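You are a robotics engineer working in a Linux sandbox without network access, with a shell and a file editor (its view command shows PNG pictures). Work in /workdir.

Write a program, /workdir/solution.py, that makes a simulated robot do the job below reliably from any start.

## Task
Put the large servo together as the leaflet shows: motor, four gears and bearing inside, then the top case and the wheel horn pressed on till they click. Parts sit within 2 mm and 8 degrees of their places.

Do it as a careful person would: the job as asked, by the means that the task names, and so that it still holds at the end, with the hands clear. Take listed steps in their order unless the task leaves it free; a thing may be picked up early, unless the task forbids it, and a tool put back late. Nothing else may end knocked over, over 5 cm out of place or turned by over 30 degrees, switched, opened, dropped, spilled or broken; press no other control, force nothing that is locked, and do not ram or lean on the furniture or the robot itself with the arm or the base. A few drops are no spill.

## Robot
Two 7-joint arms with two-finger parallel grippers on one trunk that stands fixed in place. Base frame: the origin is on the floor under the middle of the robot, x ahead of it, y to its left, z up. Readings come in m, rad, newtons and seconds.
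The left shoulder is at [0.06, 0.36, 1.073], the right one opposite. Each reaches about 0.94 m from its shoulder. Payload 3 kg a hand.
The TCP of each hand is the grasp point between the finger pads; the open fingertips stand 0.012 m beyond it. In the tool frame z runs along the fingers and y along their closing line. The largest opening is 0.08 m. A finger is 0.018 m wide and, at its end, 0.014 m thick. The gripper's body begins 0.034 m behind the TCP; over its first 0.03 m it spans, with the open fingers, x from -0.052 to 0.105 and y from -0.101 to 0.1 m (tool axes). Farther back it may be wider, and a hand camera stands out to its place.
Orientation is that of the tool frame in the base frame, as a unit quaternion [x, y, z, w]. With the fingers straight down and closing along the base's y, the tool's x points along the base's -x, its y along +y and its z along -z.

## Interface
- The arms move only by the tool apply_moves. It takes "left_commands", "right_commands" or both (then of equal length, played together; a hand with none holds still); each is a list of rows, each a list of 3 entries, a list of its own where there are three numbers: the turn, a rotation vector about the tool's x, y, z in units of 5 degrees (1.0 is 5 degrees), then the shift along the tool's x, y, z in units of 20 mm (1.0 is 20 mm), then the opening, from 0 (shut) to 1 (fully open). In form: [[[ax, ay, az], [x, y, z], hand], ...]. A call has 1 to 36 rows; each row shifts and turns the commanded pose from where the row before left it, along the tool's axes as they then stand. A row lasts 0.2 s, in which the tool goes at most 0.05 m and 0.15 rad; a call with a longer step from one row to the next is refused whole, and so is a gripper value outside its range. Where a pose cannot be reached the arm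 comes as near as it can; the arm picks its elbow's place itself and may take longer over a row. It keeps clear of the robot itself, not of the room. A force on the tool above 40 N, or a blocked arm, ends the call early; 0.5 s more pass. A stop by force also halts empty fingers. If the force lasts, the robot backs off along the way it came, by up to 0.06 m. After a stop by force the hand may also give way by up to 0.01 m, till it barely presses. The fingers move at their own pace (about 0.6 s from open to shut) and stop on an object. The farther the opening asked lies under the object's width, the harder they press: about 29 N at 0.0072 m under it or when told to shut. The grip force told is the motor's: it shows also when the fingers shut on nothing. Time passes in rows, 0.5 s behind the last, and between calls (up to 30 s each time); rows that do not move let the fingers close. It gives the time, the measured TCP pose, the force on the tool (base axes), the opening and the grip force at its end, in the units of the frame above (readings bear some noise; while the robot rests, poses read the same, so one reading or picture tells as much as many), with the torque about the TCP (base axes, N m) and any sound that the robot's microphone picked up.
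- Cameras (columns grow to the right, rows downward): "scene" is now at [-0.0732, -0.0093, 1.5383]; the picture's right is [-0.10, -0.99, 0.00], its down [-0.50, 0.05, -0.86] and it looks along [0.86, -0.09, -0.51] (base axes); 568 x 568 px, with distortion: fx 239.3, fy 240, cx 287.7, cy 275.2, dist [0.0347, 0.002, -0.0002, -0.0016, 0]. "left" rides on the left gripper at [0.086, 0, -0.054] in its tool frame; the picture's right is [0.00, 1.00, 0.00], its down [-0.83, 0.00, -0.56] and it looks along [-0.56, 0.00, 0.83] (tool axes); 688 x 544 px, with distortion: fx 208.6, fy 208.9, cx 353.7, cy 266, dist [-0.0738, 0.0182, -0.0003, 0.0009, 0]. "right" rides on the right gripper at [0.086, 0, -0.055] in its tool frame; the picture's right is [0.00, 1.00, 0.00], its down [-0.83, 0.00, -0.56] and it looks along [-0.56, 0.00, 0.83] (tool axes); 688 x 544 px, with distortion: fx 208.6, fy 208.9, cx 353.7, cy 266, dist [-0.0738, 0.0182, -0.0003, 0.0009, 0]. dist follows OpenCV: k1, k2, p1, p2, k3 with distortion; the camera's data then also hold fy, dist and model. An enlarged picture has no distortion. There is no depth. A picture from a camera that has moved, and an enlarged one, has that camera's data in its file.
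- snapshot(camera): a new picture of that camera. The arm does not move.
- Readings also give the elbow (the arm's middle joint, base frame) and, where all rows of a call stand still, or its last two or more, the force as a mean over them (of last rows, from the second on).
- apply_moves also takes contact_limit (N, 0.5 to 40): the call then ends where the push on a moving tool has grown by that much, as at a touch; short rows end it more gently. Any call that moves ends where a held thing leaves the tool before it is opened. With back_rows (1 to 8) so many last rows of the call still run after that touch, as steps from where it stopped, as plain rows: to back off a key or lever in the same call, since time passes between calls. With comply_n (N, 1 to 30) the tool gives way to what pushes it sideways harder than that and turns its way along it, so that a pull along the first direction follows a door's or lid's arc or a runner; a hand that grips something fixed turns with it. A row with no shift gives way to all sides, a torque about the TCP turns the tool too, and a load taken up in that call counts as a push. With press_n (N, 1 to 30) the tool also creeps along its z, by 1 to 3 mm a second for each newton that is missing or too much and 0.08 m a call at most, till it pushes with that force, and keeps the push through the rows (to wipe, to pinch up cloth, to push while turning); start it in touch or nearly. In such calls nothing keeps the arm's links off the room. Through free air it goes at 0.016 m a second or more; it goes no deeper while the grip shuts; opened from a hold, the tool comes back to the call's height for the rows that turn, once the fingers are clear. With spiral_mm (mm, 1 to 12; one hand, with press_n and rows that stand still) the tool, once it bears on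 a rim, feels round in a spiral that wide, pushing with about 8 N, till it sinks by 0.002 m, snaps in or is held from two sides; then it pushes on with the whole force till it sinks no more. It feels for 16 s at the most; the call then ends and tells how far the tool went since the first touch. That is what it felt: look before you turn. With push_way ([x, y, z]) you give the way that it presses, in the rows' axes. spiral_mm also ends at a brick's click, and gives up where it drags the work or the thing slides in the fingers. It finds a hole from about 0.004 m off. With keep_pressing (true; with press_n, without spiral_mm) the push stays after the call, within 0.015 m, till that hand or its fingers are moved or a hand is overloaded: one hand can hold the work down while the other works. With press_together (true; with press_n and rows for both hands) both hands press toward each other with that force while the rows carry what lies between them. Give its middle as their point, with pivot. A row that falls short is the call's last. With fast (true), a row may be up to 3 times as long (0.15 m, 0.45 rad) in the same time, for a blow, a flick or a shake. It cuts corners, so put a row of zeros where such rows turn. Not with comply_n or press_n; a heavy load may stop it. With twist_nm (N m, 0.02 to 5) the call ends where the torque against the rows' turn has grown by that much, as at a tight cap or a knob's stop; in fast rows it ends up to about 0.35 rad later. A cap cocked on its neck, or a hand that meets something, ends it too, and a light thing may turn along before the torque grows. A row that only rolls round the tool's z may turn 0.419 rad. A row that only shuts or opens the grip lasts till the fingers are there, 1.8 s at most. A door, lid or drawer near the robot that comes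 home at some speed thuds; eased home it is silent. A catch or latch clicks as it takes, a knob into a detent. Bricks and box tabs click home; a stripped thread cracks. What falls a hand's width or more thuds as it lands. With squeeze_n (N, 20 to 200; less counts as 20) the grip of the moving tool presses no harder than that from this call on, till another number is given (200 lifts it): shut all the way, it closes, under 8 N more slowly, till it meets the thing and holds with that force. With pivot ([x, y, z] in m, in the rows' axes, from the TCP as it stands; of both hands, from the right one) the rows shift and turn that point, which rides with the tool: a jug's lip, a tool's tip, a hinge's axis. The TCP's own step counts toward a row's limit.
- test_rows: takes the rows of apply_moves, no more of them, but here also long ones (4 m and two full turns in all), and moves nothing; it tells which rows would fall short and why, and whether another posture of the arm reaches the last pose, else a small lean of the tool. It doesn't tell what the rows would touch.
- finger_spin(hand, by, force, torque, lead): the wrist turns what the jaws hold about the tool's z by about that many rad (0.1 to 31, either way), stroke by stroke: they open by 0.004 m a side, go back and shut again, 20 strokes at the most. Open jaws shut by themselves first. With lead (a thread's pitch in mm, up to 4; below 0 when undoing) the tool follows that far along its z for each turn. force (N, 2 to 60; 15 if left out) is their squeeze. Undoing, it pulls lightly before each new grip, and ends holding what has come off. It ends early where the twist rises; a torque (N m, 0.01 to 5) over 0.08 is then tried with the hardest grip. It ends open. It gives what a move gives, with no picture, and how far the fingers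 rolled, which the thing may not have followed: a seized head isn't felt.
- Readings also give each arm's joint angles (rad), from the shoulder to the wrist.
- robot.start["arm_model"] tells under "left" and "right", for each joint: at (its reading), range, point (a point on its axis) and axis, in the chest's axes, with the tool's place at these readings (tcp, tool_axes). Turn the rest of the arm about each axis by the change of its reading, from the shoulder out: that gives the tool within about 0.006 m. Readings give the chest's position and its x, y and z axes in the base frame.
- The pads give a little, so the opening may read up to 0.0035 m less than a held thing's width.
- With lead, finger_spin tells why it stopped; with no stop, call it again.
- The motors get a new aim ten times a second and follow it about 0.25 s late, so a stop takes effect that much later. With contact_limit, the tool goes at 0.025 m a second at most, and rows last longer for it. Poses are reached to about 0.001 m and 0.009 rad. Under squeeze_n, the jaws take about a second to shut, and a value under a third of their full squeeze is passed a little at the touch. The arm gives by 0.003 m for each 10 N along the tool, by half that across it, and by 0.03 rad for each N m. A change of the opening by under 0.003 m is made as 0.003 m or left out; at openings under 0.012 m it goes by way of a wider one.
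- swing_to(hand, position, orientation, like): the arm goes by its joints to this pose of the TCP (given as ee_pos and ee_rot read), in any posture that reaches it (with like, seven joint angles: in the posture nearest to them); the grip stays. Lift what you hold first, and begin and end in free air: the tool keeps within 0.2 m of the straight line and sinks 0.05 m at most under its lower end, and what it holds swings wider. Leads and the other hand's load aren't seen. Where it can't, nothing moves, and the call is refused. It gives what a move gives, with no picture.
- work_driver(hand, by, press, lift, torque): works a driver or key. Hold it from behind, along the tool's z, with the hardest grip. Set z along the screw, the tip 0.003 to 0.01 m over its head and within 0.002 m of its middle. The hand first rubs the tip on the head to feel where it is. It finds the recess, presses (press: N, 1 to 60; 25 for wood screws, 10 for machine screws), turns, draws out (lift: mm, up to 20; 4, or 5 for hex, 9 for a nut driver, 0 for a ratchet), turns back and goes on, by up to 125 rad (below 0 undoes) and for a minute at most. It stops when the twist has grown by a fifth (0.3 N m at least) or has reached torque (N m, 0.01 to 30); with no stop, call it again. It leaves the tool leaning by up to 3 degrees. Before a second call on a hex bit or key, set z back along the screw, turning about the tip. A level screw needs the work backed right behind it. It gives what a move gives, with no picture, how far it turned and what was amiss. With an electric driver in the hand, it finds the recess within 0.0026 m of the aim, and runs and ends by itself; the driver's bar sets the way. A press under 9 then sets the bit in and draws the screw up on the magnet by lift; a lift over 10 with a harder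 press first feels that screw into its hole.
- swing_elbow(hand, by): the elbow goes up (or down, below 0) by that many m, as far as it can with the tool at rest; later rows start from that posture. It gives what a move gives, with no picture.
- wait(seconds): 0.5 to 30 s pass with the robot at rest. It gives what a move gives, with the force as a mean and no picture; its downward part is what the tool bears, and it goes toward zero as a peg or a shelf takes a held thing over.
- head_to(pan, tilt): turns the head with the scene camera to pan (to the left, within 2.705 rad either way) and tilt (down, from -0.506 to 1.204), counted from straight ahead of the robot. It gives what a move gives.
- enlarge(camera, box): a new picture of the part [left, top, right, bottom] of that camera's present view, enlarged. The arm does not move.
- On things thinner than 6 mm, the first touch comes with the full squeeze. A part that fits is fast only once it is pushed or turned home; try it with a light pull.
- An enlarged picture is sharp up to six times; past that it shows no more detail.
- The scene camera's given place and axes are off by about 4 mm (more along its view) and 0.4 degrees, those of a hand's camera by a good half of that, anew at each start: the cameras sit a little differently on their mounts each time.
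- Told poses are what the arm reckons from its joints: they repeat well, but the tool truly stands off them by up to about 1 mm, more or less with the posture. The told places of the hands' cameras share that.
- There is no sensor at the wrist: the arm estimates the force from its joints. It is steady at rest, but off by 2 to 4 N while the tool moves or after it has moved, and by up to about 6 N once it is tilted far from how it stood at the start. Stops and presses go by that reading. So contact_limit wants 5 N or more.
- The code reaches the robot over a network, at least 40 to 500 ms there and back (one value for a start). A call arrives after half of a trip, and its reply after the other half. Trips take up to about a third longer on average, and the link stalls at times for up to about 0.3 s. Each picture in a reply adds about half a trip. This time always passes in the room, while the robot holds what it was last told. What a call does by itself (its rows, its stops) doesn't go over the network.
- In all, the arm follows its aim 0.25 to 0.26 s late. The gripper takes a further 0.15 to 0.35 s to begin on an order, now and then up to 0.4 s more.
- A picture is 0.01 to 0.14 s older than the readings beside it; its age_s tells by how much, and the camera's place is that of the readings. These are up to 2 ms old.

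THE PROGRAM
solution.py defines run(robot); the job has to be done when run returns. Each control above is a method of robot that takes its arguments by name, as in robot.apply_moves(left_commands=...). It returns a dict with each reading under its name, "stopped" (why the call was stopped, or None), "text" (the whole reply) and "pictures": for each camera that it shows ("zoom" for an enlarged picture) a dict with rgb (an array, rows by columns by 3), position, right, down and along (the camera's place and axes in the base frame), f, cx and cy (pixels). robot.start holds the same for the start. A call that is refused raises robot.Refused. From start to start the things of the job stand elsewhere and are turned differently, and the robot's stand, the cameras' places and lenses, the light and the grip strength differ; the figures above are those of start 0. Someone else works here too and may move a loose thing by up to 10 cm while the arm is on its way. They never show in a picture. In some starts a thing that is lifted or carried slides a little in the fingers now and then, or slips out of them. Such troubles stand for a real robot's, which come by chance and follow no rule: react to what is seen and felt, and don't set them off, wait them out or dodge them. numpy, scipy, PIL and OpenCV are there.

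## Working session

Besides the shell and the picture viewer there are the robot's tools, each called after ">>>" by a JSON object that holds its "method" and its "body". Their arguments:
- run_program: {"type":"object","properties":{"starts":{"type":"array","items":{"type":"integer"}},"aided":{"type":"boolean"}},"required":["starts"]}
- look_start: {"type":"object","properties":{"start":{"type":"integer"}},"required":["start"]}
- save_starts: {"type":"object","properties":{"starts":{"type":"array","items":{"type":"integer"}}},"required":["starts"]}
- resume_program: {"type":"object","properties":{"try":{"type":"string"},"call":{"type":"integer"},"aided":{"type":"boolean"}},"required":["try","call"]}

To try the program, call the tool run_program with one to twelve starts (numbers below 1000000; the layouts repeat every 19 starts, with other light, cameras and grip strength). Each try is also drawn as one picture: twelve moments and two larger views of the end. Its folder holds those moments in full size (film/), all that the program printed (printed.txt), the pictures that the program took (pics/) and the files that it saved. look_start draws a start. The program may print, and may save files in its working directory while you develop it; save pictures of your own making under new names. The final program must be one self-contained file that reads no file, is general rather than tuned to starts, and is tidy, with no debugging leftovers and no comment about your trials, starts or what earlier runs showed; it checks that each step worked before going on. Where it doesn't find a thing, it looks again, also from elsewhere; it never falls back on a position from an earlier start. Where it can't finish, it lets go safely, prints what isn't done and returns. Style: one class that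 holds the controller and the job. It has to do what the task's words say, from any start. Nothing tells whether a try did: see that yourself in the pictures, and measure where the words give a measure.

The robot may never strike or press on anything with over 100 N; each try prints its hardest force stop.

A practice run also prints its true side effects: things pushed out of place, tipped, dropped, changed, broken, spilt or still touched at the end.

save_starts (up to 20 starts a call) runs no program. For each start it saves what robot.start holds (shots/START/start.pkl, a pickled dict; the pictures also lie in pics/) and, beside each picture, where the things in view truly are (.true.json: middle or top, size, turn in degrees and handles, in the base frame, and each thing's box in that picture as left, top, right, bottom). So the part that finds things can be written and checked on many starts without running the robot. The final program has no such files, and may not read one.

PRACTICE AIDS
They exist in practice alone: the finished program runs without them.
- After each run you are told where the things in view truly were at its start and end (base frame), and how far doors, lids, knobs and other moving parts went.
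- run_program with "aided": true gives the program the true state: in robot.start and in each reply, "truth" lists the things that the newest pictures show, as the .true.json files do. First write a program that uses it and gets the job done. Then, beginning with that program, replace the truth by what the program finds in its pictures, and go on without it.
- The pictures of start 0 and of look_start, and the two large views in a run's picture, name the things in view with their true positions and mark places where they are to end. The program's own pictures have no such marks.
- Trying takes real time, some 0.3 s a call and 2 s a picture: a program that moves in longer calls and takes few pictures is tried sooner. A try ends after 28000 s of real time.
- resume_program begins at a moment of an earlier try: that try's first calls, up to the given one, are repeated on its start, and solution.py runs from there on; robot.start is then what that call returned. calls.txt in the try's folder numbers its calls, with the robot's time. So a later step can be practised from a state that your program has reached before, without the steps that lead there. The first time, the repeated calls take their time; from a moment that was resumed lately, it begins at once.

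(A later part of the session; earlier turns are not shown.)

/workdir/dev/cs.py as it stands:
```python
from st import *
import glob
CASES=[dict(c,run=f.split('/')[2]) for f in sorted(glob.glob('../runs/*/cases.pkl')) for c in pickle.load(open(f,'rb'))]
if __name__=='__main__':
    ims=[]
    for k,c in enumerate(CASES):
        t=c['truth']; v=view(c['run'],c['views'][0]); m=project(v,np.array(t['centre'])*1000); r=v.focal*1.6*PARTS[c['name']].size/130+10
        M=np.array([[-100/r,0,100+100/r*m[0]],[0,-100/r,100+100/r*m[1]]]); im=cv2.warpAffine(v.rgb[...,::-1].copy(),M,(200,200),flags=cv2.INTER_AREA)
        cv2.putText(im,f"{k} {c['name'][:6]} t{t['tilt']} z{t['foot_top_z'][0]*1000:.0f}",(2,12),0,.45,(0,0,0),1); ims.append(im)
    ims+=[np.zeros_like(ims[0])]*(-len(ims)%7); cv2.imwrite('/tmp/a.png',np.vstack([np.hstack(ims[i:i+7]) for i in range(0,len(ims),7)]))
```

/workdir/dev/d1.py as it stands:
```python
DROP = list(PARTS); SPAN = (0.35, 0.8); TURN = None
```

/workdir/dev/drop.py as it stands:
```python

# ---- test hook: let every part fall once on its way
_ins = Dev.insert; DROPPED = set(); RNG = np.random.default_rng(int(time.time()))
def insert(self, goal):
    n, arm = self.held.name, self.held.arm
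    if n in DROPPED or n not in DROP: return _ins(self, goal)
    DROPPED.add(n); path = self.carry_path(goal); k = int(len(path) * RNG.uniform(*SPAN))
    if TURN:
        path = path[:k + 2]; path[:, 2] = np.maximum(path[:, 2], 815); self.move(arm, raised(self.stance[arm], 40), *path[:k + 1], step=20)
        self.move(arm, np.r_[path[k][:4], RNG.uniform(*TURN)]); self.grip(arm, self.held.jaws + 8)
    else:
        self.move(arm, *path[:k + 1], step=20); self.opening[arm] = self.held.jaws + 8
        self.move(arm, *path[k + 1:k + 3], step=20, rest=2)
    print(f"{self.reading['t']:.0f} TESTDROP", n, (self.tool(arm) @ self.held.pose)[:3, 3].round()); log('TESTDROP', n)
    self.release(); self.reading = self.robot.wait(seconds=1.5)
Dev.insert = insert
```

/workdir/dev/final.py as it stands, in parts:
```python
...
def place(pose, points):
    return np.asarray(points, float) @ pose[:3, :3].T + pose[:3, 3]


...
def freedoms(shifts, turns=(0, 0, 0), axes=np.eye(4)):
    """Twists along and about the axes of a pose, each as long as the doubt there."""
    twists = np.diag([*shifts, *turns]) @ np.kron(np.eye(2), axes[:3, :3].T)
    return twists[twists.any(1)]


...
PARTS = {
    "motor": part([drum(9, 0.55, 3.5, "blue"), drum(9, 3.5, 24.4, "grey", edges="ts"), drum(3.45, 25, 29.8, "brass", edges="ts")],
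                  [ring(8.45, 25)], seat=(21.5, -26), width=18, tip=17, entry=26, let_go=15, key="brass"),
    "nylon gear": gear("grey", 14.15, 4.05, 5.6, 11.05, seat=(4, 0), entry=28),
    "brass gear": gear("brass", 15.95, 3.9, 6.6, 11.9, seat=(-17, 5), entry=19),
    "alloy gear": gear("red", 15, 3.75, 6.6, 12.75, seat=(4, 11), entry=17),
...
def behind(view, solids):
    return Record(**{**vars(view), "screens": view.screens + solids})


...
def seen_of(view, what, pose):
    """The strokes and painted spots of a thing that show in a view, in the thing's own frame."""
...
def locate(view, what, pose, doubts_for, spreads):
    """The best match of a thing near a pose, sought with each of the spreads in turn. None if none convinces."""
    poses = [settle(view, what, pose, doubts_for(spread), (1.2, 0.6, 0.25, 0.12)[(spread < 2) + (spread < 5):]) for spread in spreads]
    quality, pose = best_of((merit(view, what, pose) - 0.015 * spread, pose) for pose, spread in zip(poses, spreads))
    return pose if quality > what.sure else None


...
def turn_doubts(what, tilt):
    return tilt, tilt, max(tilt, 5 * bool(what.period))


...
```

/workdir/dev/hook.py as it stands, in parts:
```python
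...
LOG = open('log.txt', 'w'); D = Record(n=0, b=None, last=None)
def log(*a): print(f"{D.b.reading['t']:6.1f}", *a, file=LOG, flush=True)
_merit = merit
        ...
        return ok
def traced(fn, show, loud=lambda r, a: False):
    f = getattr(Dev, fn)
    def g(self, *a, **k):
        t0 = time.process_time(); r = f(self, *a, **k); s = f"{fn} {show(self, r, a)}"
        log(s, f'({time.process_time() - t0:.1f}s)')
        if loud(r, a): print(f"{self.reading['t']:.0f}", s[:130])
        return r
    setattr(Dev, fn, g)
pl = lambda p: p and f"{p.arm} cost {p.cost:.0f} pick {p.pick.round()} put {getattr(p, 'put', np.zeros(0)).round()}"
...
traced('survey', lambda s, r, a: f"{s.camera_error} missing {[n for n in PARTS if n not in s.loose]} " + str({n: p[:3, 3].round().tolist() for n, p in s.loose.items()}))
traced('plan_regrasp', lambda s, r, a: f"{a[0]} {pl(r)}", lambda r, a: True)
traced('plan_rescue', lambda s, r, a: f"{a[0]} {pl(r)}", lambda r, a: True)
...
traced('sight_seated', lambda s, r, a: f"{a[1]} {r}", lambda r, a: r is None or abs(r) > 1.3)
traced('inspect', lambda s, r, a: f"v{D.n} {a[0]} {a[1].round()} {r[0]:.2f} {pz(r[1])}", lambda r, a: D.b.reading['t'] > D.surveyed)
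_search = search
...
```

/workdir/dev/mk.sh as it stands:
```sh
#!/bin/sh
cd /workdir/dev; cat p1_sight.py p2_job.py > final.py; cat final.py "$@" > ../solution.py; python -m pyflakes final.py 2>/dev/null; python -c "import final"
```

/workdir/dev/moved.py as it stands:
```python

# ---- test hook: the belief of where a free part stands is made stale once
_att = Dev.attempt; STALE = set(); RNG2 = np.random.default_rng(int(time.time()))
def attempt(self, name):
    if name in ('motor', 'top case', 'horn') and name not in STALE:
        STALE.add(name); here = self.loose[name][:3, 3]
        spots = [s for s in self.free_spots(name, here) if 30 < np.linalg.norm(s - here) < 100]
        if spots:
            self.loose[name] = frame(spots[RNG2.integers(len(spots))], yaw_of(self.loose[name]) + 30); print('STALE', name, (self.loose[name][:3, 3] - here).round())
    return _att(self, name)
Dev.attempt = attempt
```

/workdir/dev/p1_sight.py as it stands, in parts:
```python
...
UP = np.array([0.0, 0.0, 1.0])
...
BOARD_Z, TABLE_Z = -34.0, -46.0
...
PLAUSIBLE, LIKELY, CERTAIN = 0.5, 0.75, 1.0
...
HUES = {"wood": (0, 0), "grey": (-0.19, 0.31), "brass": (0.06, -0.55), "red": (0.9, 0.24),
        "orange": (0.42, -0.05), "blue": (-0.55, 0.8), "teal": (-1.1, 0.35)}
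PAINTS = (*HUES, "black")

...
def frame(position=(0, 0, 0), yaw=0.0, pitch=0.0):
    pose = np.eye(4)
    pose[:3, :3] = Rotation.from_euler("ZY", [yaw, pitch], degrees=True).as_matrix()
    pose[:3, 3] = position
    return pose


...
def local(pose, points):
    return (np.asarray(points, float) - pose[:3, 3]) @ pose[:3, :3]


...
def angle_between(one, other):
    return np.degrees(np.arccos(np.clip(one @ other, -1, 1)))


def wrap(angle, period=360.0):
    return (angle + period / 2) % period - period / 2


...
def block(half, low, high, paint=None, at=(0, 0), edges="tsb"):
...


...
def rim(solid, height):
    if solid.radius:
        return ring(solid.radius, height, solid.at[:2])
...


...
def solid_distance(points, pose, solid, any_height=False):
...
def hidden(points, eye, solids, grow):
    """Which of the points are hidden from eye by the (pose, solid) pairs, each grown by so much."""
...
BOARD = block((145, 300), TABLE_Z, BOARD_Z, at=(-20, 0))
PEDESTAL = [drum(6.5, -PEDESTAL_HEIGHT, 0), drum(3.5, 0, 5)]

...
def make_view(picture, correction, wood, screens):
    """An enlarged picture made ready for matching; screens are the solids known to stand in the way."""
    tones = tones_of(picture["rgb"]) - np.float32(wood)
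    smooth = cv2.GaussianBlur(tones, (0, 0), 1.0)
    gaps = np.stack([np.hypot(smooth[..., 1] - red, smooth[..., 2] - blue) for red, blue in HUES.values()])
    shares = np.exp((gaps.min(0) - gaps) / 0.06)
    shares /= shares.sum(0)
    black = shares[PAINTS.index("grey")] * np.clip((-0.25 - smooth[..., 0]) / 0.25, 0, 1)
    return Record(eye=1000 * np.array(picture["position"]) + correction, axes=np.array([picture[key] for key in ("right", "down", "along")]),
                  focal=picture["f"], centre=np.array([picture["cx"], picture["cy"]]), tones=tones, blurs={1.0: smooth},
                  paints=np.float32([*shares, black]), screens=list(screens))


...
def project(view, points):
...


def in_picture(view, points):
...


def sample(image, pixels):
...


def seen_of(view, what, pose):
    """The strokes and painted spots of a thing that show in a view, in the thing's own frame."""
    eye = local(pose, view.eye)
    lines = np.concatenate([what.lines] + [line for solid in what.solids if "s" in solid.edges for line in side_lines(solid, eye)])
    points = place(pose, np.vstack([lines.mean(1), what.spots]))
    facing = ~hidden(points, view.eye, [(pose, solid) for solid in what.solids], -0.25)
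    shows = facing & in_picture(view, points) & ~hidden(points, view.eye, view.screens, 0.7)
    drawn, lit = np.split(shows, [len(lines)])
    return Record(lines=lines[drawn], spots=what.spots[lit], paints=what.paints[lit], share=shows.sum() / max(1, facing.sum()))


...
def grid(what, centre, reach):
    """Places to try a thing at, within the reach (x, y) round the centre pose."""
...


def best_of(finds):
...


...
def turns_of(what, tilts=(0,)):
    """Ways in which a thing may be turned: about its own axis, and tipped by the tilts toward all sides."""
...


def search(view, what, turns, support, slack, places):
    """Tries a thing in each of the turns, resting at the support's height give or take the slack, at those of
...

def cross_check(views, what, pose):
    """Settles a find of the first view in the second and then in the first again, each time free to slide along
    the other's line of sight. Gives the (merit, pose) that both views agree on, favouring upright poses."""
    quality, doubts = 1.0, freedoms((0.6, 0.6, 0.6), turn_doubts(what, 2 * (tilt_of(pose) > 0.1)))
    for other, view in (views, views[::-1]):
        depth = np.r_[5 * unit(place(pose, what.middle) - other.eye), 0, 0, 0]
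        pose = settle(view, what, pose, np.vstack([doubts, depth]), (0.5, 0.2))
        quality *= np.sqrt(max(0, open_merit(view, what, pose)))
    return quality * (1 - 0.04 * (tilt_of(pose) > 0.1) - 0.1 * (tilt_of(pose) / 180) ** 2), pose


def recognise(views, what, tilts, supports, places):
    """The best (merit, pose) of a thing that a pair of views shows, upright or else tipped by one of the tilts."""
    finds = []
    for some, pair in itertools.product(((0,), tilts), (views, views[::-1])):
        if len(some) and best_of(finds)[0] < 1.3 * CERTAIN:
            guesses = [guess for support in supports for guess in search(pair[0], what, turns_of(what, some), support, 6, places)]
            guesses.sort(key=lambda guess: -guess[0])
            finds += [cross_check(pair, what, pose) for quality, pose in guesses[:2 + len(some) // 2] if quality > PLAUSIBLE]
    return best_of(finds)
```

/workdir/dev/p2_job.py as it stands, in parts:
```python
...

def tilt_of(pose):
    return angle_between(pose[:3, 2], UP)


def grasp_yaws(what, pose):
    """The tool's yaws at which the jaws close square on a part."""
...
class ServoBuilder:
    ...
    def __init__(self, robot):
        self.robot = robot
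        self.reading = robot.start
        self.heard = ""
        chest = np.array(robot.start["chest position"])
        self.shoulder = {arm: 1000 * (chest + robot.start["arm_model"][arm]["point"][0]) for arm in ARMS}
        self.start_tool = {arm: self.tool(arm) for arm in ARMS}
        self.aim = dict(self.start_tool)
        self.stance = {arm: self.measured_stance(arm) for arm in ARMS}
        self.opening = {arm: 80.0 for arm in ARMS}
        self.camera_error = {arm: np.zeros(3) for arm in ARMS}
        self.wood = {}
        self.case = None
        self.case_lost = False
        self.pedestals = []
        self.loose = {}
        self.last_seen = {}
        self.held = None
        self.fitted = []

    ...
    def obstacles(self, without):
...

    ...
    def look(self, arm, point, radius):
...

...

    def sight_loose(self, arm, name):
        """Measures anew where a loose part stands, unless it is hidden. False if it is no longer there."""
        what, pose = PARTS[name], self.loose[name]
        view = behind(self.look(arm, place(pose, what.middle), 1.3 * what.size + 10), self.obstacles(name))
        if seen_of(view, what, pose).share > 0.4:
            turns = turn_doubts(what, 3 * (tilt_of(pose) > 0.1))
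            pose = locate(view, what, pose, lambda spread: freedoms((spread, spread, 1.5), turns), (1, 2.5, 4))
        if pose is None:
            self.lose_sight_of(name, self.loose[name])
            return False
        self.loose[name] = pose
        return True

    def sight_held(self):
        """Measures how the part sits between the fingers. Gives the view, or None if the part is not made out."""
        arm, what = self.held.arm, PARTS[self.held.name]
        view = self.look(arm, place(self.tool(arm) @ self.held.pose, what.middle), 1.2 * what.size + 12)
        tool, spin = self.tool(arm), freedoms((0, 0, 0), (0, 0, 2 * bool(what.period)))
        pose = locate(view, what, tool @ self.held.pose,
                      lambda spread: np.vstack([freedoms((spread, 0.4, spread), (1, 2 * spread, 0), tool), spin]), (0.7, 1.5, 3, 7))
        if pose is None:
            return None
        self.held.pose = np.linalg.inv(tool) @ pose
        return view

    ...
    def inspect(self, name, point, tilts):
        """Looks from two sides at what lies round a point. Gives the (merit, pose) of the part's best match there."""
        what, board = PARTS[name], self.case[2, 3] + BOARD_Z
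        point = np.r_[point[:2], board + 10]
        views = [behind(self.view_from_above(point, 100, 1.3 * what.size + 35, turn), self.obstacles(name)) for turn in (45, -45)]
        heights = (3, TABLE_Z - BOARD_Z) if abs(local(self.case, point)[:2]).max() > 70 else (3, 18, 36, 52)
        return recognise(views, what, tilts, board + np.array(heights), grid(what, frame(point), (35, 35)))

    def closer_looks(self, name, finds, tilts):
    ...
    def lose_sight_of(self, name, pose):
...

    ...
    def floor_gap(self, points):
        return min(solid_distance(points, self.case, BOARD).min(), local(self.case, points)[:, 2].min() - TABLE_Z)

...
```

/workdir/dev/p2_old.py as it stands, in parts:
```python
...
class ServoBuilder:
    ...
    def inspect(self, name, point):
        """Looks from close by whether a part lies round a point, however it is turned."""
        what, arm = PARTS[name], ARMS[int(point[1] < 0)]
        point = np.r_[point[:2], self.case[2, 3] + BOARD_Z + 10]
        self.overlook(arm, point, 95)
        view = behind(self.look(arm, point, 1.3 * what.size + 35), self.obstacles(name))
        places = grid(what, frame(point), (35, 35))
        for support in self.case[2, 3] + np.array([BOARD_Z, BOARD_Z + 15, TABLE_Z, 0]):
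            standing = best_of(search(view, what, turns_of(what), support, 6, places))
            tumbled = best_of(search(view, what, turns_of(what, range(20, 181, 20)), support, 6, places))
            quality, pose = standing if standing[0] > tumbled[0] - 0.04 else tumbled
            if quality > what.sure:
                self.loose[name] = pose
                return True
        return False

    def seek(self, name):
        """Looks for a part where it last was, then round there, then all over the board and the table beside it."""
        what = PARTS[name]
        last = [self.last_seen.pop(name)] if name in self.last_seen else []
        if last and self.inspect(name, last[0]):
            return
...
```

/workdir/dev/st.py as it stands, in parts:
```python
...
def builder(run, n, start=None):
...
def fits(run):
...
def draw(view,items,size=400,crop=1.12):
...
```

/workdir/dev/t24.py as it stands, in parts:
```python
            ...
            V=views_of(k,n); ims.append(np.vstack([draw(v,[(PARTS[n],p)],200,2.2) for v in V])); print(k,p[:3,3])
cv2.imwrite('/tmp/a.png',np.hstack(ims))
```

>>> {"method": "run_program", "body": {"starts": [1,7]}}

```text
start 1: the program ran to its end; ended at 825 s after 238 calls; force stops 0; side effects: none; picture: runs/021_start1/film.png
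truly, at the start (base frame, m): servo motor middle [0.87, 0.022, 0.767], turned 62.0 degrees; nylon gear middle [0.815, 0.225, 0.766], turned -90.0 degrees; brass gear middle [0.705, 0.14, 0.766], turned -90.0 degrees; alloy gear middle [0.815, 0.135, 0.767], turned -90.0 degrees; output gear middle [0.705, 0.23, 0.774], turned -90.0 degrees; ball bearing middle [0.705, -0.105, 0.764], turned -90.0 degrees; servo top case middle [0.619, -0.183, 0.77], turned 80.0 degrees; wheel horn middle [0.708, -0.263, 0.759], turned 92.0 degrees; gear grease jar middle [0.64, 0.37, 0.769], turned -90.0 degrees; lower servo case middle [0.775, 0.01, 0.783], turned -90.0 degrees; servo building board middle [0.755, 0.01, 0.754], turned -90.0 degrees; canopy polish bottle middle [0.715, 0.37, 0.789], turned -90.0 degrees; folded teal t-shirt middle [0.688, -0.435, 0.771], turned -89.0 degrees
truly, at the end (base frame, m): servo motor middle [0.774, 0.031, 0.775], turned 75.0 degrees; nylon gear middle [0.628, 0.049, 0.759], turned -61.0 degrees; brass gear middle [0.705, 0.14, 0.766], turned -90.0 degrees; alloy gear middle [0.815, 0.135, 0.767], turned -90.0 degrees; output gear middle [0.705, 0.23, 0.774], turned -90.0 degrees; ball bearing middle [0.705, -0.105, 0.764], turned -90.0 degrees; servo top case middle [0.619, -0.183, 0.77], turned 80.0 degrees; wheel horn middle [0.708, -0.263, 0.759], turned 92.0 degrees; gear grease jar middle [0.64, 0.37, 0.769], turned -90.0 degrees; folded teal t-shirt middle [0.688, -0.435, 0.771], turned -89.0 degrees; canopy polish bottle middle [0.715, 0.37, 0.789], turned -90.0 degrees; folded teal t-shirt middle [0.697, -0.442, 0.75], turned -91.0 degrees; red towel middle [0.73, 0.537, 0.763], its own corners [[0.682, 0.52, 0.745], [0.672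, 0.455, 0.746], [0.792, 0.552, 0.745], [0.777, 0.639, 0.752]], 21% lying open; bearing oil bottle middle [0.79, 0.37, 0.78], turned -90.0 degrees; caddy middle [0.745, 0.535, 0.756], turned -90.0 degrees
37.9
474 inspect v45 nylon gear [627.  50. 761.] 1.24 [624.  49. 765.] tilt 141
474 seek nylon gear True [624.  49. 765.] tilt 141
474 plan_regrasp nylon gear None
474 plan_rescue nylon gear left cost 40 pick [ 625.   49.  768. -168.  -27.] put []
510 pick nylon gear False left cost 40 pick [ 625.   49.  768. -168.  -27.] put [] jaws 37.7
525 inspect v48 nylon gear [627.  50. 761.] 1.24 [624.  49. 765.] tilt 141
525 seek nylon gear True [624.  49. 765.] tilt 141
525 plan_regrasp nylon gear None
525 plan_rescue nylon gear left cost 39 pick [ 625.   49.  768. -168.  -27.] put []
561 pick nylon gear False left cost 39 pick [ 625.   49.  768. -168.  -27.] put [] jaws 37.3
576 inspect v51 nylon gear [627.  50. 761.] 1.24 [624.  49. 765.] tilt 141
576 seek nylon gear True [624.  49. 765.] tilt 141
576 plan_regrasp nylon gear None
576 plan_rescue nylon gear left cost 39 pick [ 625.   49.  768. -168.  -27.] put []
612 pick nylon gear False left cost 39 pick [ 625.   49.  768. -168.  -27.] put [] jaws 37.6
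627 inspect v54 nylon gear [628.  50. 760.] 1.23 [624.  49. 765.] tilt 141
627 seek nylon gear True [624.  49. 765.] tilt 141
627 plan_regrasp nylon gear None
627 plan_rescue nylon gear left cost 39 pick [ 625.   49.  768. -168.  -27.] put []
663 pick nylon gear False left cost 39 pick [ 625.   49.  768. -168.  -27.] put [] jaws 37.3
678 inspect v57 nylon gear [627.  49. 761.] 1.24 [624.  49. 765.] tilt 141
678 seek nylon gear True [624.  49. 765.] tilt 141
678 plan_regrasp nylon gear None
678 plan_rescue nylon gear left cost 39 pick [ 625.   49.  768. -168.  -27.] put []
714 pick nylon gear False left cost 39 pick [ 625.   49.  768. -168.  -27.] put [] jaws 37.7
729 inspect v60 nylon gear [627.  50. 761.] 1.24 [624.  49. 765.] tilt 141
729 seek nylon gear True [624.  49. 765.] tilt 141
729 plan_regrasp nylon gear None
729 plan_rescue nylon gear left cost 39 pick [ 625.   49.  768. -167.  -27.] put []
765 pick nylon gear False left cost 39 pick [ 625.   49.  768. -167.  -27.] put [] jaws 37.4
780 inspect v63 nylon gear [628.  50. 760.] 1.24 [624.  49. 765.] tilt 141
780 seek nylon gear True [624.  49. 765.] tilt 141
780 plan_regrasp nylon gear None
780 plan_rescue nylon gear left cost 39 pick [ 625.   49.  768. -168.  -27.] put []
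816 pick nylon gear False left cost 39 pick [ 625.   49.  768. -168.  -27.] put [] jaws 37.8
Stopped: the nylon gear could not be put into its place. Not fitted: nylon gear, brass gear, alloy gear, output gear, bearing, top case, horn.

start 7: the program ran to its end; ended at 850 s after 276 calls; force stops 0; side effects: none; picture: runs/021_start7/film.png
truly, at the start (base frame, m): servo motor middle [0.858, -0.159, 0.767], turned 132.0 degrees; nylon gear middle [0.815, 0.225, 0.766], turned -90.0 degrees; brass gear middle [0.705, 0.14, 0.766], turned -90.0 degrees; alloy gear middle [0.815, 0.135, 0.767], turned -90.0 degrees; output gear middle [0.705, 0.23, 0.774], turned -90.0 degrees; ball bearing middle [0.705, -0.105, 0.764], turned -90.0 degrees; servo top case middle [0.631, -0.214, 0.77], turned 160.0 degrees; wheel horn middle [0.762, -0.276, 0.759], turned -141.0 degrees; gear grease jar middle [0.64, 0.37, 0.769], turned -90.0 degrees; folded teal t-shirt middle [0.688, -0.435, 0.771], turned -89.0 degrees; canopy polish bottle middle [0.715, 0.37, 0.789], turned -90.0 degrees
truly, at the end (base frame, m): servo motor middle [0.776, 0.032, 0.775], turned -137.0 degrees; nylon gear middle [0.655, 0.032, 0.759], turned -84.0 degrees; brass gear middle [0.705, 0.14, 0.766], turned -90.0 degrees; alloy gear middle [0.815, 0.135, 0.767], turned -90.0 degrees; output gear middle [0.705, 0.23, 0.774], turned -90.0 degrees; ball bearing middle [0.705, -0.105, 0.764], turned -90.0 degrees; servo top case middle [0.631, -0.214, 0.77], turned 160.0 degrees; wheel horn middle [0.762, -0.276, 0.759], turned -141.0 degrees; gear grease jar middle [0.64, 0.37, 0.769], turned -90.0 degrees; folded teal t-shirt middle [0.688, -0.435, 0.771],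 turned -89.0 degrees; canopy polish bottle middle [0.715, 0.37, 0.789], turned -90.0 degrees; folded teal t-shirt middle [0.697, -0.442, 0.75], turned -91.0 degrees; red towel middle [0.73, 0.537, 0.763], its own corners [[0.682, 0.52, 0.745], [0.672, 0.455, 0.746], [0.792, 0.552, 0.745], [0.777, 0.639, 0.752]], 21% lying open; bearing oil bottle middle [0.79, 0.37, 0.78], turned -90.0 degrees; caddy middle [0.745, 0.535, 0.756], turned -90.0 degrees
37.6
477 inspect v49 nylon gear [655.  33. 760.] 1.25 [651.  30. 764.] tilt 139
477 seek nylon gear True [651.  30. 764.] tilt 139
477 plan_regrasp nylon gear None
477 plan_rescue nylon gear left cost 39 pick [ 653.   31.  767. -156.  -18.] put []
516 pick nylon gear False left cost 39 pick [ 653.   31.  767. -156.  -18.] put [] jaws 37.0
532 inspect v53 nylon gear [655.  33. 760.] 1.25 [651.  30. 764.] tilt 139
532 seek nylon gear True [651.  30. 764.] tilt 139
532 plan_regrasp nylon gear None
532 plan_rescue nylon gear left cost 41 pick [ 653.   31.  767. -156.  -18.] put []
571 pick nylon gear False left cost 41 pick [ 653.   31.  767. -156.  -18.] put [] jaws 37.2
586 inspect v57 nylon gear [655.  33. 760.] 1.25 [651.  30. 764.] tilt 139
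586 seek nylon gear True [651.  30. 764.] tilt 139
586 plan_regrasp nylon gear None
586 plan_rescue nylon gear left cost 39 pick [ 652.   31.  767. -156.  -18.] put []
625 pick nylon gear False left cost 39 pick [ 652.   31.  767. -156.  -18.] put [] jaws 37.6
640 inspect v61 nylon gear [655.  33. 760.] 1.25 [651.  30. 764.] tilt 140
640 seek nylon gear True [651.  30. 764.] tilt 140
640 plan_regrasp nylon gear None
640 plan_rescue nylon gear left cost 40 pick [ 653.   31.  767. -156.  -18.] put []
679 pick nylon gear False left cost 40 pick [ 653.   31.  767. -156.  -18.] put [] jaws 37.2
694 inspect v65 nylon gear [655.  33. 760.] 1.25 [651.  30. 764.] tilt 139
694 seek nylon gear True [651.  30. 764.] tilt 139
694 plan_regrasp nylon gear None
694 plan_rescue nylon gear left cost 40 pick [ 653.   31.  767. -156.  -18.] put []
734 pick nylon gear False left cost 40 pick [ 653.   31.  767. -156.  -18.] put [] jaws 37.2
748 inspect v69 nylon gear [655.  33. 760.] 1.25 [651.  30. 763.] tilt 139
748 seek nylon gear True [651.  30. 763.] tilt 139
748 plan_regrasp nylon gear None
748 plan_rescue nylon gear left cost 42 pick [ 652.   31.  767. -157.  -18.] put []
788 pick nylon gear False left cost 42 pick [ 652.   31.  767. -157.  -18.] put [] jaws 37.2
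803 inspect v73 nylon gear [655.  33. 760.] 1.25 [651.  30. 764.] tilt 139
803 seek nylon gear True [651.  30. 764.] tilt 139
803 plan_regrasp nylon gear None
803 plan_rescue nylon gear left cost 39 pick [ 653.   31.  767. -156.  -18.] put []
842 pick nylon gear False left cost 39 pick [ 653.   31.  767. -156.  -18.] put [] jaws 37.6
Stopped: the nylon gear could not be put into its place. Not fitted: nylon gear, brass gear, alloy gear, output gear, bearing, top case, horn.
```

```bash
cd /workdir/runs; head -22 021_start1/printed.txt | cut -c1-120; sed -n '/ 474\./,/ 511\./p' 021_start1/log.txt | grep -v search | cut -c1-150 | tail -14; head -9 021_start7/printed.txt | cut -c1-120
```

```text
134 TESTDROP motor [785.  30. 829.]
143 sight_seated motor None
155 inspect v20 motor [785.  30. 844.] 1.40 [787.  32. 787.] tilt 0
155 seek motor True [787.  32. 787.] tilt 0
209 spiral motor
239 TESTDROP nylon gear [795. 119. 788.]
253 inspect v32 nylon gear [795. 119. 793.] 1.24 [791. 132. 764.] tilt 147
253 seek nylon gear True [791. 132. 764.] tilt 147
253 plan_regrasp nylon gear None
253 plan_rescue nylon gear left cost 64 pick [ 787.  132.  766. -181.   -8.] put []
307 put_aside 
320 inspect v36 nylon gear [649.  50. 770.] 1.23 [624.  49. 765.] tilt 141
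320 seek nylon gear True [624.  49. 765.] tilt 141
320 plan_regrasp nylon gear None
320 plan_rescue nylon gear left cost 39 pick [ 626.   49.  768. -168.  -27.] put []
356 pick nylon gear False left cost 39 pick [ 626.   49.  768. -168.  -27.] put [] jaws 37.0
372 inspect v39 nylon gear [628.  50. 761.] 1.25 [624.  49. 765.] tilt 141
372 seek nylon gear True [624.  49. 765.] tilt 141
372 plan_regrasp nylon gear None
372 plan_rescue nylon gear left cost 39 pick [ 625.   49.  768. -168.  -27.] put []
408 pick nylon gear False left cost 39 pick [ 625.   49.  768. -168.  -27.] put [] jaws 37.1
423 inspect v42 nylon gear [627.  50. 761.] 1.24 [624.  49. 765.] tilt 141
STALE motor [-32. -31.  -1.]
120 pick motor False right cost 7 pick [ 825. -190.  783.   10.  -20.] put [776.  30. 791.  80. -20.] jaws 33.7
131 inspect v17 motor [ 826. -190.  767.] 1.37 [ 858. -159.  752.] tilt 0
131 seek motor True [ 858. -159.  752.] tilt 0
147 TESTDROP motor [817. -63. 785.]
160 inspect v21 motor [817. -63. 800.] 1.37 [822. -75. 752.] tilt 0
160 seek motor True [822. -75. 752.] tilt 0
219 TESTDROP nylon gear [784.  60. 807.]
233 inspect v33 nylon gear [784.  60. 813.] 1.29 [784. 100. 765.] tilt 141
```

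```bash
cd /workdir/runs; grep -v search 021_start1/log.txt | awk '$1>253 && $1<357' | grep -v "open_merit" | cut -c1-150 | awk '{k=$2$3; if(k!=p)print; p=k}'; grep -n "" 021_start1/calls.txt | awk -F: '$1>85 && $1<112' | cut -c1-110 | tail -12
```

```text
 289.4     33 sight_loose nylon gear 1.14 [0.56 0.29 0.92] [790.35 133.05 763.26] yaw -5.3 tilt 147.4
 292.1   at [ 0.08  0.03 -0.04] [-2.5  2.1  4.1]
 293.1     34 sight_loose nylon gear 1.26 [0.63 0.36 0.53] [790.15 133.   762.55] yaw -1.8 tilt 147.9
 294.9   at [ 0.73 -0.03  0.9 ] [-3.   1.1  2.1]
 296.5 pick nylon gear True left cost 64 pick [ 787.  132.  766. -181.   -8.] put [] jaws 26.0 (1.1s)
 296.5 plan_rest [ 640.15   50.31  770.14 -178.66   62.  ] (0.1s)
 303.4   at [-0.75 -0.51 -0.44] [3.3 5.6 2.1]
 306.7 put_aside  (0.1s)
 320.4 inspect v36 nylon gear [649.  50. 770.] 1.23 [624.  49. 765.] tilt 141 (36.7s)
 320.4 seek nylon gear True [624.  49. 765.] tilt 141 (36.7s)
 320.4 plan_regrasp nylon gear None (0.1s)
 320.4 plan_rescue nylon gear left cost 39 pick [ 626.   49.  768. -168.  -27.] put [] (0.1s)
 356.4     37 sight_loose nylon gear 0.69 [0.66 0.38 0.09] [624.38  50.   764.29] yaw -15.4 tilt 142.7
 356.4 pick nylon gear False left cost 39 pick [ 626.   49.  768. -168.  -27.] put [] jaws 37.0 (0.7s)
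100:100 212.1 s apply_moves
101:101 213.9 s apply_moves
102:102 215.0 s wait
103:103 215.1 s enlarge
104:104 217.5 s wait
105:105 217.6 s enlarge
106:106 223.0 s apply_moves
107:107 227.0 s apply_moves
108:108 228.1 s wait
109:109 228.2 s enlarge
110:110 230.6 s apply_moves
111:111 231.6 s wait
```

```bash
cd /workdir/dev; python - <<'E'
s=open('p2_job.py').read()
old=s[s.index('    def sight_loose('):s.index('    def sight_held(')]
new='''    def sight_loose(self, arm, name):
        """Measures anew where a loose part stands. False if it is no longer there. It is trusted to be there if it
        is hidden, or if it was missed at this place before and a search has found it here again."""
        what, pose = PARTS[name], self.loose[name]
        middle, turns = place(pose, what.middle), turn_doubts(what, 3 * (tilt_of(pose) > 0.1))
        view = behind(self.look(arm, middle, 1.3 * what.size + 10), self.obstacles(name))
        if seen_of(view, what, pose).share < 0.4:
            return True
        found = locate(view, what, pose, lambda spread: freedoms((spread, spread, 1.5), turns), (1, 2.5, 4))
        if found is not None:
            self.loose[name] = found
        elif np.linalg.norm(self.missed_at.get(name, np.inf) - middle) > 4:
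            self.missed_at[name] = middle
            self.lose_sight_of(name, pose)
        return name in self.loose

'''
s=s.replace(old,new).replace("        self.last_seen = {}\n","        self.last_seen = {}\n        self.missed_at = {}\n"); open('p2_job.py','w').write(s)
s=open('hook.py').read()
s=s.replace("def log(*a): print(","_print = print; SAID = []\ndef print(*a, file=None, **k):\n    if file: return _print(*a, file=file, **k)\n    SAID.append(1); _print('>>', *a, file=LOG, flush=True)\n    if len(SAID) < 9 or str(a[0])[:7] in ('The ser', 'Stopped', 'Traceba'): _print(*a)\ndef log(*a): print(")
s=s.replace("lambda r, a: D.b.reading['t'] > D.surveyed)","lambda r, a: False)").replace('''traced('plan_regrasp', lambda s, r, a: f"{a[0]} {pl(r)}", lambda r, a: True)''','''traced('plan_regrasp', lambda s, r, a: f"{a[0]} {pl(r)}", lambda r, a: r)''')
s=s.replace("if loud(r, a): print(f\"{self.reading['t']:.0f}\", s[:130])","if loud(r, a): print(f\"{self.reading['t']:.0f}\", s[:70])")
open('hook.py','w').write(s)
E
./mk.sh hook.py moved.py drop.py d1.py
```

```text
(no output)
```

>>> {"method": "run_program", "body": {"starts": [1,7]}}

```text
start 1: the program ran to its end; ended at 887 s after 330 calls; force stops 0; side effects: none; picture: runs/022_start1/film.png
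truly, at the start (base frame, m): servo motor middle [0.87, 0.022, 0.767], turned 62.0 degrees; nylon gear middle [0.815, 0.225, 0.766], turned -90.0 degrees; brass gear middle [0.705, 0.14, 0.766], turned -90.0 degrees; alloy gear middle [0.815, 0.135, 0.767], turned -90.0 degrees; output gear middle [0.705, 0.23, 0.774], turned -90.0 degrees; ball bearing middle [0.705, -0.105, 0.764], turned -90.0 degrees; servo top case middle [0.619, -0.183, 0.77], turned 80.0 degrees; wheel horn middle [0.708, -0.263, 0.759], turned 92.0 degrees; gear grease jar middle [0.64, 0.37, 0.769], turned -90.0 degrees; lower servo case middle [0.775, 0.01, 0.783], turned -90.0 degrees; servo building board middle [0.755, 0.01, 0.754], turned -90.0 degrees; canopy polish bottle middle [0.715, 0.37, 0.789], turned -90.0 degrees; folded teal t-shirt middle [0.688, -0.435, 0.771], turned -89.0 degrees
truly, at the end (base frame, m): servo motor middle [0.775, 0.031, 0.775], turned -1.0 degrees; nylon gear middle [0.775, 0.013, 0.791], turned 133.0 degrees; brass gear middle [0.775, -0.007, 0.797], turned -174.0 degrees; alloy gear middle [0.775, 0.013, 0.803], turned 158.0 degrees; output gear middle [0.734, 0.085, 0.761], turned -146.0 degrees; ball bearing middle [0.705, -0.105, 0.764], turned -90.0 degrees; servo top case middle [0.619, -0.183, 0.77], turned 80.0 degrees; wheel horn middle [0.708, -0.263, 0.759], turned 92.0 degrees; gear grease jar middle [0.64, 0.37, 0.769], turned -90.0 degrees; folded teal t-shirt middle [0.688, -0.435, 0.771], turned -89.0 degrees; canopy polish bottle middle [0.715, 0.37, 0.789], turned -90.0 degrees; folded teal t-shirt middle [0.697, -0.442, 0.75], turned -91.0 degrees; red towel middle [0.73, 0.537, 0.763], its own corners [[0.682, 0.52, 0.745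], [0.672, 0.455, 0.746], [0.792, 0.552, 0.745], [0.777, 0.639, 0.752]], 21% lying open; bearing oil bottle middle [0.79, 0.37, 0.78], turned -90.0 degrees; caddy middle [0.745, 0.535, 0.756], turned -90.0 degrees
132 TESTDROP motor [809.  28. 812.]
191 seek motor True [861.  29. 753.] tilt 0
271 TESTDROP nylon gear [793. 108. 788.]
286 seek nylon gear True [793. 116. 753.] tilt 0
368 TESTDROP brass gear [760.  23. 830.]
384 seek brass gear True [710.  28. 765.] tilt 135
384 plan_rescue brass gear left cost 45 pick [ 711.   28.  768. -188.   -8
438 put_aside 
Stopped: the output gear could not be put into its place. Not fitted: output gear, bearing, top case, horn.

start 7: the program ran to its end; ended at 1674 s after 678 calls; force stops 0; side effects: none; picture: runs/022_start7/film.png
truly, at the start (base frame, m): servo motor middle [0.858, -0.159, 0.767], turned 132.0 degrees; nylon gear middle [0.815, 0.225, 0.766], turned -90.0 degrees; brass gear middle [0.705, 0.14, 0.766], turned -90.0 degrees; alloy gear middle [0.815, 0.135, 0.767], turned -90.0 degrees; output gear middle [0.705, 0.23, 0.774], turned -90.0 degrees; ball bearing middle [0.705, -0.105, 0.764], turned -90.0 degrees; servo top case middle [0.631, -0.214, 0.77], turned 160.0 degrees; wheel horn middle [0.762, -0.276, 0.759], turned -141.0 degrees; gear grease jar middle [0.64, 0.37, 0.769], turned -90.0 degrees; folded teal t-shirt middle [0.688, -0.435, 0.771], turned -89.0 degrees; canopy polish bottle middle [0.715, 0.37, 0.789], turned -90.0 degrees
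truly, at the end (base frame, m): servo motor middle [0.775, 0.031, 0.775], turned 177.0 degrees; nylon gear middle [0.775, 0.014, 0.791], turned -156.0 degrees; brass gear middle [0.775, -0.007, 0.797], turned -172.0 degrees; alloy gear middle [0.775, 0.014, 0.803], turned 136.0 degrees; output gear middle [0.775, -0.007, 0.817], turned 147.0 degrees; ball bearing middle [0.775, -0.006, 0.814], turned -92.0 degrees; servo top case middle [0.775, 0.01, 0.804], turned -90.0 degrees; wheel horn middle [0.775, -0.007, 0.83], turned -89.0 degrees; gear grease jar middle [0.64, 0.37, 0.769], turned -90.0 degrees; folded teal t-shirt middle [0.688, -0.435, 0.771], turned -89.0 degrees; canopy polish bottle middle [0.715, 0.37, 0.789], turned -90.0 degrees; folded teal t-shirt middle [0.697, -0.442, 0.75], turned -91.0 degrees; red towel middle [0.73, 0.537, 0.763], its own corners [[0.682, 0.52, 0.745], [0.672, 0.455, 0.746], [0.792, 0.552, 0.745], [0.777, 0.639, 0.752]], 21% lying open; bearing oil bottle middle [0.79, 0.37, 0.78], turned -90.0 degrees; caddy middle [0.745, 0.535, 0.756], turned -90.0 degrees
STALE motor [-62. -71.  -1.]
131 pick motor False right cost 9 pick [ 795. -229.  784.  -50.  -27.] put
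183 seek motor True [ 858. -159.  753.] tilt 0
200 TESTDROP motor [813. -53. 801.]
213 seek motor True [819. -65. 752.] tilt 0
272 TESTDROP nylon gear [792. 109. 790.]
286 seek nylon gear True [803. 159. 757.] tilt 178
286 plan_rescue nylon gear left cost 62 pick [803. 159. 768. -60. -27.] pu
The servo is assembled.
```

```bash
cd /workdir/runs; cat > ../dev/ev.sh <<'E'
#!/bin/sh
# compact event list of a run
grep "^>>" /workdir/runs/$1/log.txt | sed 's/^>> //; s/ gear//; s/  */ /g; s/ pick \[.*//; s/plan_//; s/ True//; s/\. / /g; s/\.\]/]/; s/tilt /t/; s/ cost / c/; s/TESTDROP/DROP/' | cut -c1-48 | paste -sd'|'
E
chmod +x ../dev/ev.sh; ../dev/ev.sh 022_start1 | cut -c200-; echo; ../dev/ev.sh 022_start7 | cut -c170-
```

```text
eft c45|438 put_aside |451 seek brass [635 9 753] t0|483 spiral brass|505 DROP alloy [781 29 829]|522 seek alloy [779 72 762] t38|606 DROP output [759 38 828]|683 seek output [897 -72 767] t36|683 rescue output None|790 seek output [906 -98 763] t38|790 rescue output None|829 seek output [899 -97 769] t38|829 rescue output right c27|862 pick output False right c27|864 rescue output right c27|865 pick output False right c27|866 rescue output right c27|868 pick output False right c27|869 rescue output right c27|870 pick output False right c27|871 rescue output right c27|872 pick output False right c27|874 rescue output right c27|875 pick output False right c27|876 rescue output right c27|878 pick output False right c27|879 rescue output right c27|880 pick output False right c27|881 rescue output right c27|882 pick output False right c27|Stopped: the output could not be put into its pl

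 109 790]|286 seek nylon [803 159 757] t178|286 rescue nylon left c62|332 put_aside |345 seek nylon [631 82 763] t178|345 rescue nylon left c55|398 put_aside |410 seek nylon [646 51 767] t88|410 rescue nylon left c8|434 pick nylon False left c8|449 seek nylon [646 51 767] t89|449 rescue nylon left c8|501 put_aside |514 seek nylon [647 51 753] t0|594 DROP brass [759 24 829]|652 seek brass [683 26 753] t0|687 spiral brass|710 DROP alloy [781 29 830]|726 seek alloy [769 80 765] t132|726 rescue alloy left c146|780 put_aside |793 seek alloy [647 54 766] t90|793 rescue alloy right c4|844 put_aside |860 seek alloy [645 50 753] t0|872 pick alloy False right c4|887 seek alloy [682 93 752] t0|949 DROP output [762 40 831]|1007 seek output [749 126 753] t0|1091 DROP bearing [767 -17 848]|1104 seek bearing [761 -71 752] t0|STALE top case [15 65 1]|1150 pick top case False right c8|1206 seek top case [ 631 -214 751] t0|1229 DROP top case [751 -28 848]|1288 seek top case [662 -38 772] t89|1288 rescue top case left c117|1346 LOST top case [685 -36 818] |1346 put_aside |1361 seek top case [682 -61 788] t180|1361 rescue top case right c57|1415 put_aside |1426 seek top case [646 -30 790] t90|1426 rescue top case right c5|1484 put_aside |1495 seek top case [646 -29 752] t0|STALE horn [-57 47 0]|1547 pick horn False right c7|1596 seek horn [ 762 -276 753] t0|1615 DROP horn [ 770 -137 801]|1629 seek horn [ 769 -151 753] t0|The servo is assembled.
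```

```bash
cd /workdir/dev; grep "inspect.*output" ../runs/022_start1/log.txt | cut -c1-100 | tail -n +2 | sed 's/  */ /g; s/output gear//' | paste -sd'|'; cat > t28.py <<'E'
from st import *
run=sys.argv[1]; Fs=fits(run); ims=[]; name=sys.argv[2]
for n in map(int,sys.argv[3:]):
    fs=[f for f in Fs if f['n']==n and f['name'].startswith(name)]; v=view(run,n)
    f=max(fs,key=lambda f:f['merit']) if fs else None
    if f: v.screens=f['screens']
    im=draw(v,[(PARTS[f['name']],f['pose'])] if f else [],300,0); cv2.putText(im,f"{n} {f and round(f['merit'],2)}",(4,14),0,.45,(0,255,255),1); ims.append(im)
ims+=[np.zeros_like(ims[0])]*(-len(ims)%4)
cv2.imwrite('/tmp/a.png',np.vstack([np.hstack(ims[i:i+4]) for i in range(0,len(ims),4)]))
E
```

```text
 682.9 inspect v76  [891. -77. 765.] 0.91 [897. -72. 767.] tilt 36 (33.3s)| 722.7 inspect v78  [905. -72. 778.] 0.89 [920. -53. 750.] tilt 36 (33.8s)| 789.5 inspect v81  [ 918. -107. 765.] 1.10 [906. -98. 763.] tilt 38 (37.5s)| 829.1 inspect v83  [915. -98. 774.] 1.01 [899. -97. 769.] tilt 38 (46.7s)
```

```bash
cd /workdir/dev; awk '$1>605 && $1<684' ../runs/022_start1/log.txt | grep "inspect\|search" | awk '$2=="inspect" || $8>0.6' | cut -c1-100 | sed 's/  */ /g; s/output gear//' | paste -sd'|'; python t28.py 022_start1 output 72 73 74 75 76 80 81 79 && echo ok
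```

```text
 620.4 search 72  1 802 0.63 [758. 28. 780.] tilt 0 (0.4s)| 620.4 search 72  163 753 0.85 [728. 96. 762.] tilt 82 (5.7s)| 620.4 search 72  163 768 0.86 [760. 33. 785.] tilt 151 (6.2s)| 620.4 search 72  163 786 0.97 [762. 39. 799.] tilt 117 (9.2s)| 620.4 search 72  163 802 0.81 [739. 11. 810.] tilt 63 (8.4s)| 620.4 search 73  163 768 0.63 [757. 34. 790.] tilt 151 (5.7s)| 620.4 search 73  163 786 0.87 [763. 55. 800.] tilt 59 (9.4s)| 620.4 search 73  163 802 0.82 [752. 40. 805.] tilt 50 (8.1s)| 620.4 inspect v73  [759. 38. 842.] 0.74 [764. 42. 797.] tilt 97 (65.9s)| 682.9 search 75  163 753 0.96 [897. -69. 770.] tilt 38 (7.7s)| 682.9 search 75  163 738 0.76 [907. -65. 754.] tilt 38 (5.7s)| 682.9 search 76  163 753 1.05 [895. -59. 769.] tilt 35 (8.4s)| 682.9 search 76  163 738 0.74 [907. -67. 752.] tilt 36 (6.0s)| 682.9 inspect v76  [891. -77. 765.] 0.91 [897. -72. 767.] tilt 36 (33.3s)
ok
```

View /tmp/a.png

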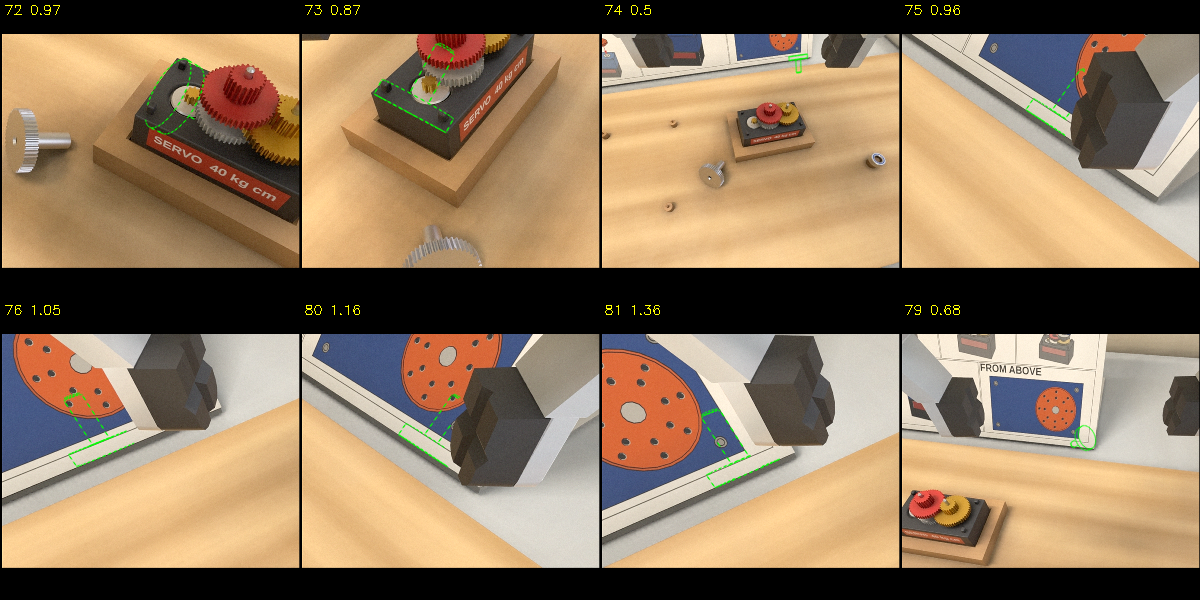

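```bash
cd /workdir/dev; python - <<'E'
s=open('p1_sight.py').read()
s=s.replace('''PAINTS = (*HUES, "black")''','''PAINTS = (*HUES, "black", "dull")''')
s=s.replace('''    return Record(eye=1000''','''    dull = shares[PAINTS.index("grey")] + shares[PAINTS.index("wood")] - 0.7 * black
    return Record(eye=1000''').replace("paints=np.float32([*shares, black])","paints=np.float32([*shares, black, dull])")
s=s.replace('''    return Record(lines=lines[drawn], spots=what.spots[lit], paints=what.paints[lit], share=shows.sum() / max(1, facing.sum()))
''','''    mirrors_the_board = (what.paints == PAINTS.index("grey")) & (tilt_of(pose) > 30)
    paints = np.where(mirrors_the_board, PAINTS.index("dull"), what.paints)
    return Record(lines=lines[drawn], spots=what.spots[lit], paints=paints[lit], share=shows.sum() / max(1, facing.sum()))
''')
s=s.replace('''def wrap(angle''','''def tilt_of(pose):
    return angle_between(pose[:3, 2], UP)


def wrap(angle''')
s=s.replace('''def cross_check(''','''def clutter(view, points):
    """For each of the points, how strongly the view shows corners there that no known solid accounts for."""
    corners = sum(cv2.cornerMinEigenVal(np.ascontiguousarray(view.blurs[1.0][..., channel]), 15) for channel in range(3))
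    marks = np.sqrt(np.maximum(sample(corners, project(view, points)[:, None])[:, 0], 0))
    return marks * in_picture(view, points) * ~hidden(points, view.eye, view.screens, 9.0)


def cross_check(''')
a=s.index('def recognise(')
s=s[:a]+'''def recognise(views, what, tilts, supports, places, steadiness):
    """The best (merit, pose) of a thing that a pair of views shows, upright or else tipped by one of the tilts.
    steadiness tells for a pose how believable it is that the thing rests so."""
    finds = []
    for some, pair in itertools.product(((0,), tilts), (views, views[::-1])):
        if len(some) and best_of(finds)[0] < 1.3 * CERTAIN:
            guesses = [guess for support in supports for guess in search(pair[0], what, turns_of(what, some), support, 6, places)]
            guesses.sort(key=lambda guess: -guess[0])
            checked = [cross_check(pair, what, pose) for quality, pose in guesses[:3 + len(some)] if quality > PLAUSIBLE]
            finds += [(quality * steadiness(pose), pose) for quality, pose in checked]
    return best_of(finds)
'''
open('p1_sight.py','w').write(s)
s=open('p2_job.py').read()
s=s.replace('''def tilt_of(pose):
    return angle_between(pose[:3, 2], UP)


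''','')
s=s.replace('''        return recognise(views, what, tilts, board + np.array(heights), grid(what, frame(point), (35, 35)))
''','''        places = grid(what, frame(point), (35, 35))
        return recognise(views, what, tilts, board + np.array(heights), places, lambda pose: self.steadiness(name, pose))

    def steadiness(self, name, pose):
        """1 if a tumbled part can rest in a pose; less if it would float, sink into something or topple."""
        if tilt_of(pose) < 12:
            return 1.0
        what = PARTS[name]
        points = place(pose, np.vstack([rim(solid, height) for solid in what.solids for height in (solid.low, solid.high)]))
        solids = self.obstacles(name) + [(self.case, BOARD), (self.case, TABLE)]
        gaps = np.min([solid_distance(points, *solid) for solid in solids], 0)
        base = cv2.convexHull(np.float32(points[gaps < gaps.min() + 3.5, :2]))
        overhang = -cv2.pointPolygonTest(base, tuple(place(pose, what.middle)[:2].tolist()), True)
        return max(0.5, 1 - 0.08 * max(0, abs(gaps.min()) - 3) - 0.08 * max(0, overhang - 3))
''')
s=s.replace("        return min(solid_distance(points, self.case, BOARD).min(), local(self.case, points)[:, 2].min() - TABLE_Z)","        return min(solid_distance(points, self.case, solid).min() for solid in (BOARD, TABLE))")
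open('p2_job.py','w').write(s)
s=open('p1_sight.py').read()
s=s.replace("PEDESTAL = [","TABLE = block((900, 900), TABLE_Z - 200, TABLE_Z)\nPEDESTAL = [")
open('p1_sight.py','w').write(s)
E
./mk.sh hook.py; cat > t29.py <<'E'
from cs import *
L=[(c['run'],c['views'][2],c['name'],1000*np.array(c['truth']['centre'])) for c in CASES]+[('022_start1',74,'output gear',np.array([734,85,761.]))]
for run,n,name,t in L:
    b,d=builder(run,n); v=behind(view(run,n),b.obstacles(name))
    P=place(b.case,[(x,y,BOARD_Z+4) for x in range(-165,126,4) for y in range(-300,301,4)]); m=clutter(v,P)*(solid_distance(P,b.case,BOARD,True)<-6)
    out=[]
    for k in range(5):
        i=m.argmax(); e=np.linalg.norm((P[i]-t)[:2]); out.append(f"{1000*m[i]:.0f}"+('*' if e<30 else '')); m=m*(np.linalg.norm(P-P[i],axis=1)>35)
    print(name[:3],','.join(out),end=' | ')
E
python t29.py
```

```text
bea 204*,39,38,32,24 | mot 0,0,0,0,0 | nyl 108*,66,40,20,20 | bra 283*,167,69,68,37 | all 204*,127,125,51,47 | out 208*,199,177,133,43 | bea 210*,194,177,150,150 | top 205,186,171*,167,124 | bea 210*,84,66,44,37 | mot 155*,65,46,28,25 | nyl 188,185*,88,73,29 | bra 245*,192,165,57,34 | all 194*,169,20,18,16 | out 209,191,171*,98,88 | bea 167,126,108,22,22 | top 251,209*,182,162,126 | hor 247*,91,20,19,17 | bea 103*,38,26,23,22 | mot 163*,101,64,53,33 | nyl 176,25,22,21,20 | bra 291*,159,85,53,51 | all 279*,157,147,21,20 | out 263,221*,217,154,105 | hor 398,301,259,200*,161 | bea 265*,28,27,18,14 | mot 204*,28,27,22,22 | nyl 286*,221,63,60,41 | bra 267*,17,17,15,14 | all 246*,220,202,89,66 | out 211*,172,83,67,60 | bea 248,216,145,114,17 | top 183,181,168,142*,141 | hor 213,167,166,164,153* | out 158*,20,18,17*,16 | 
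```

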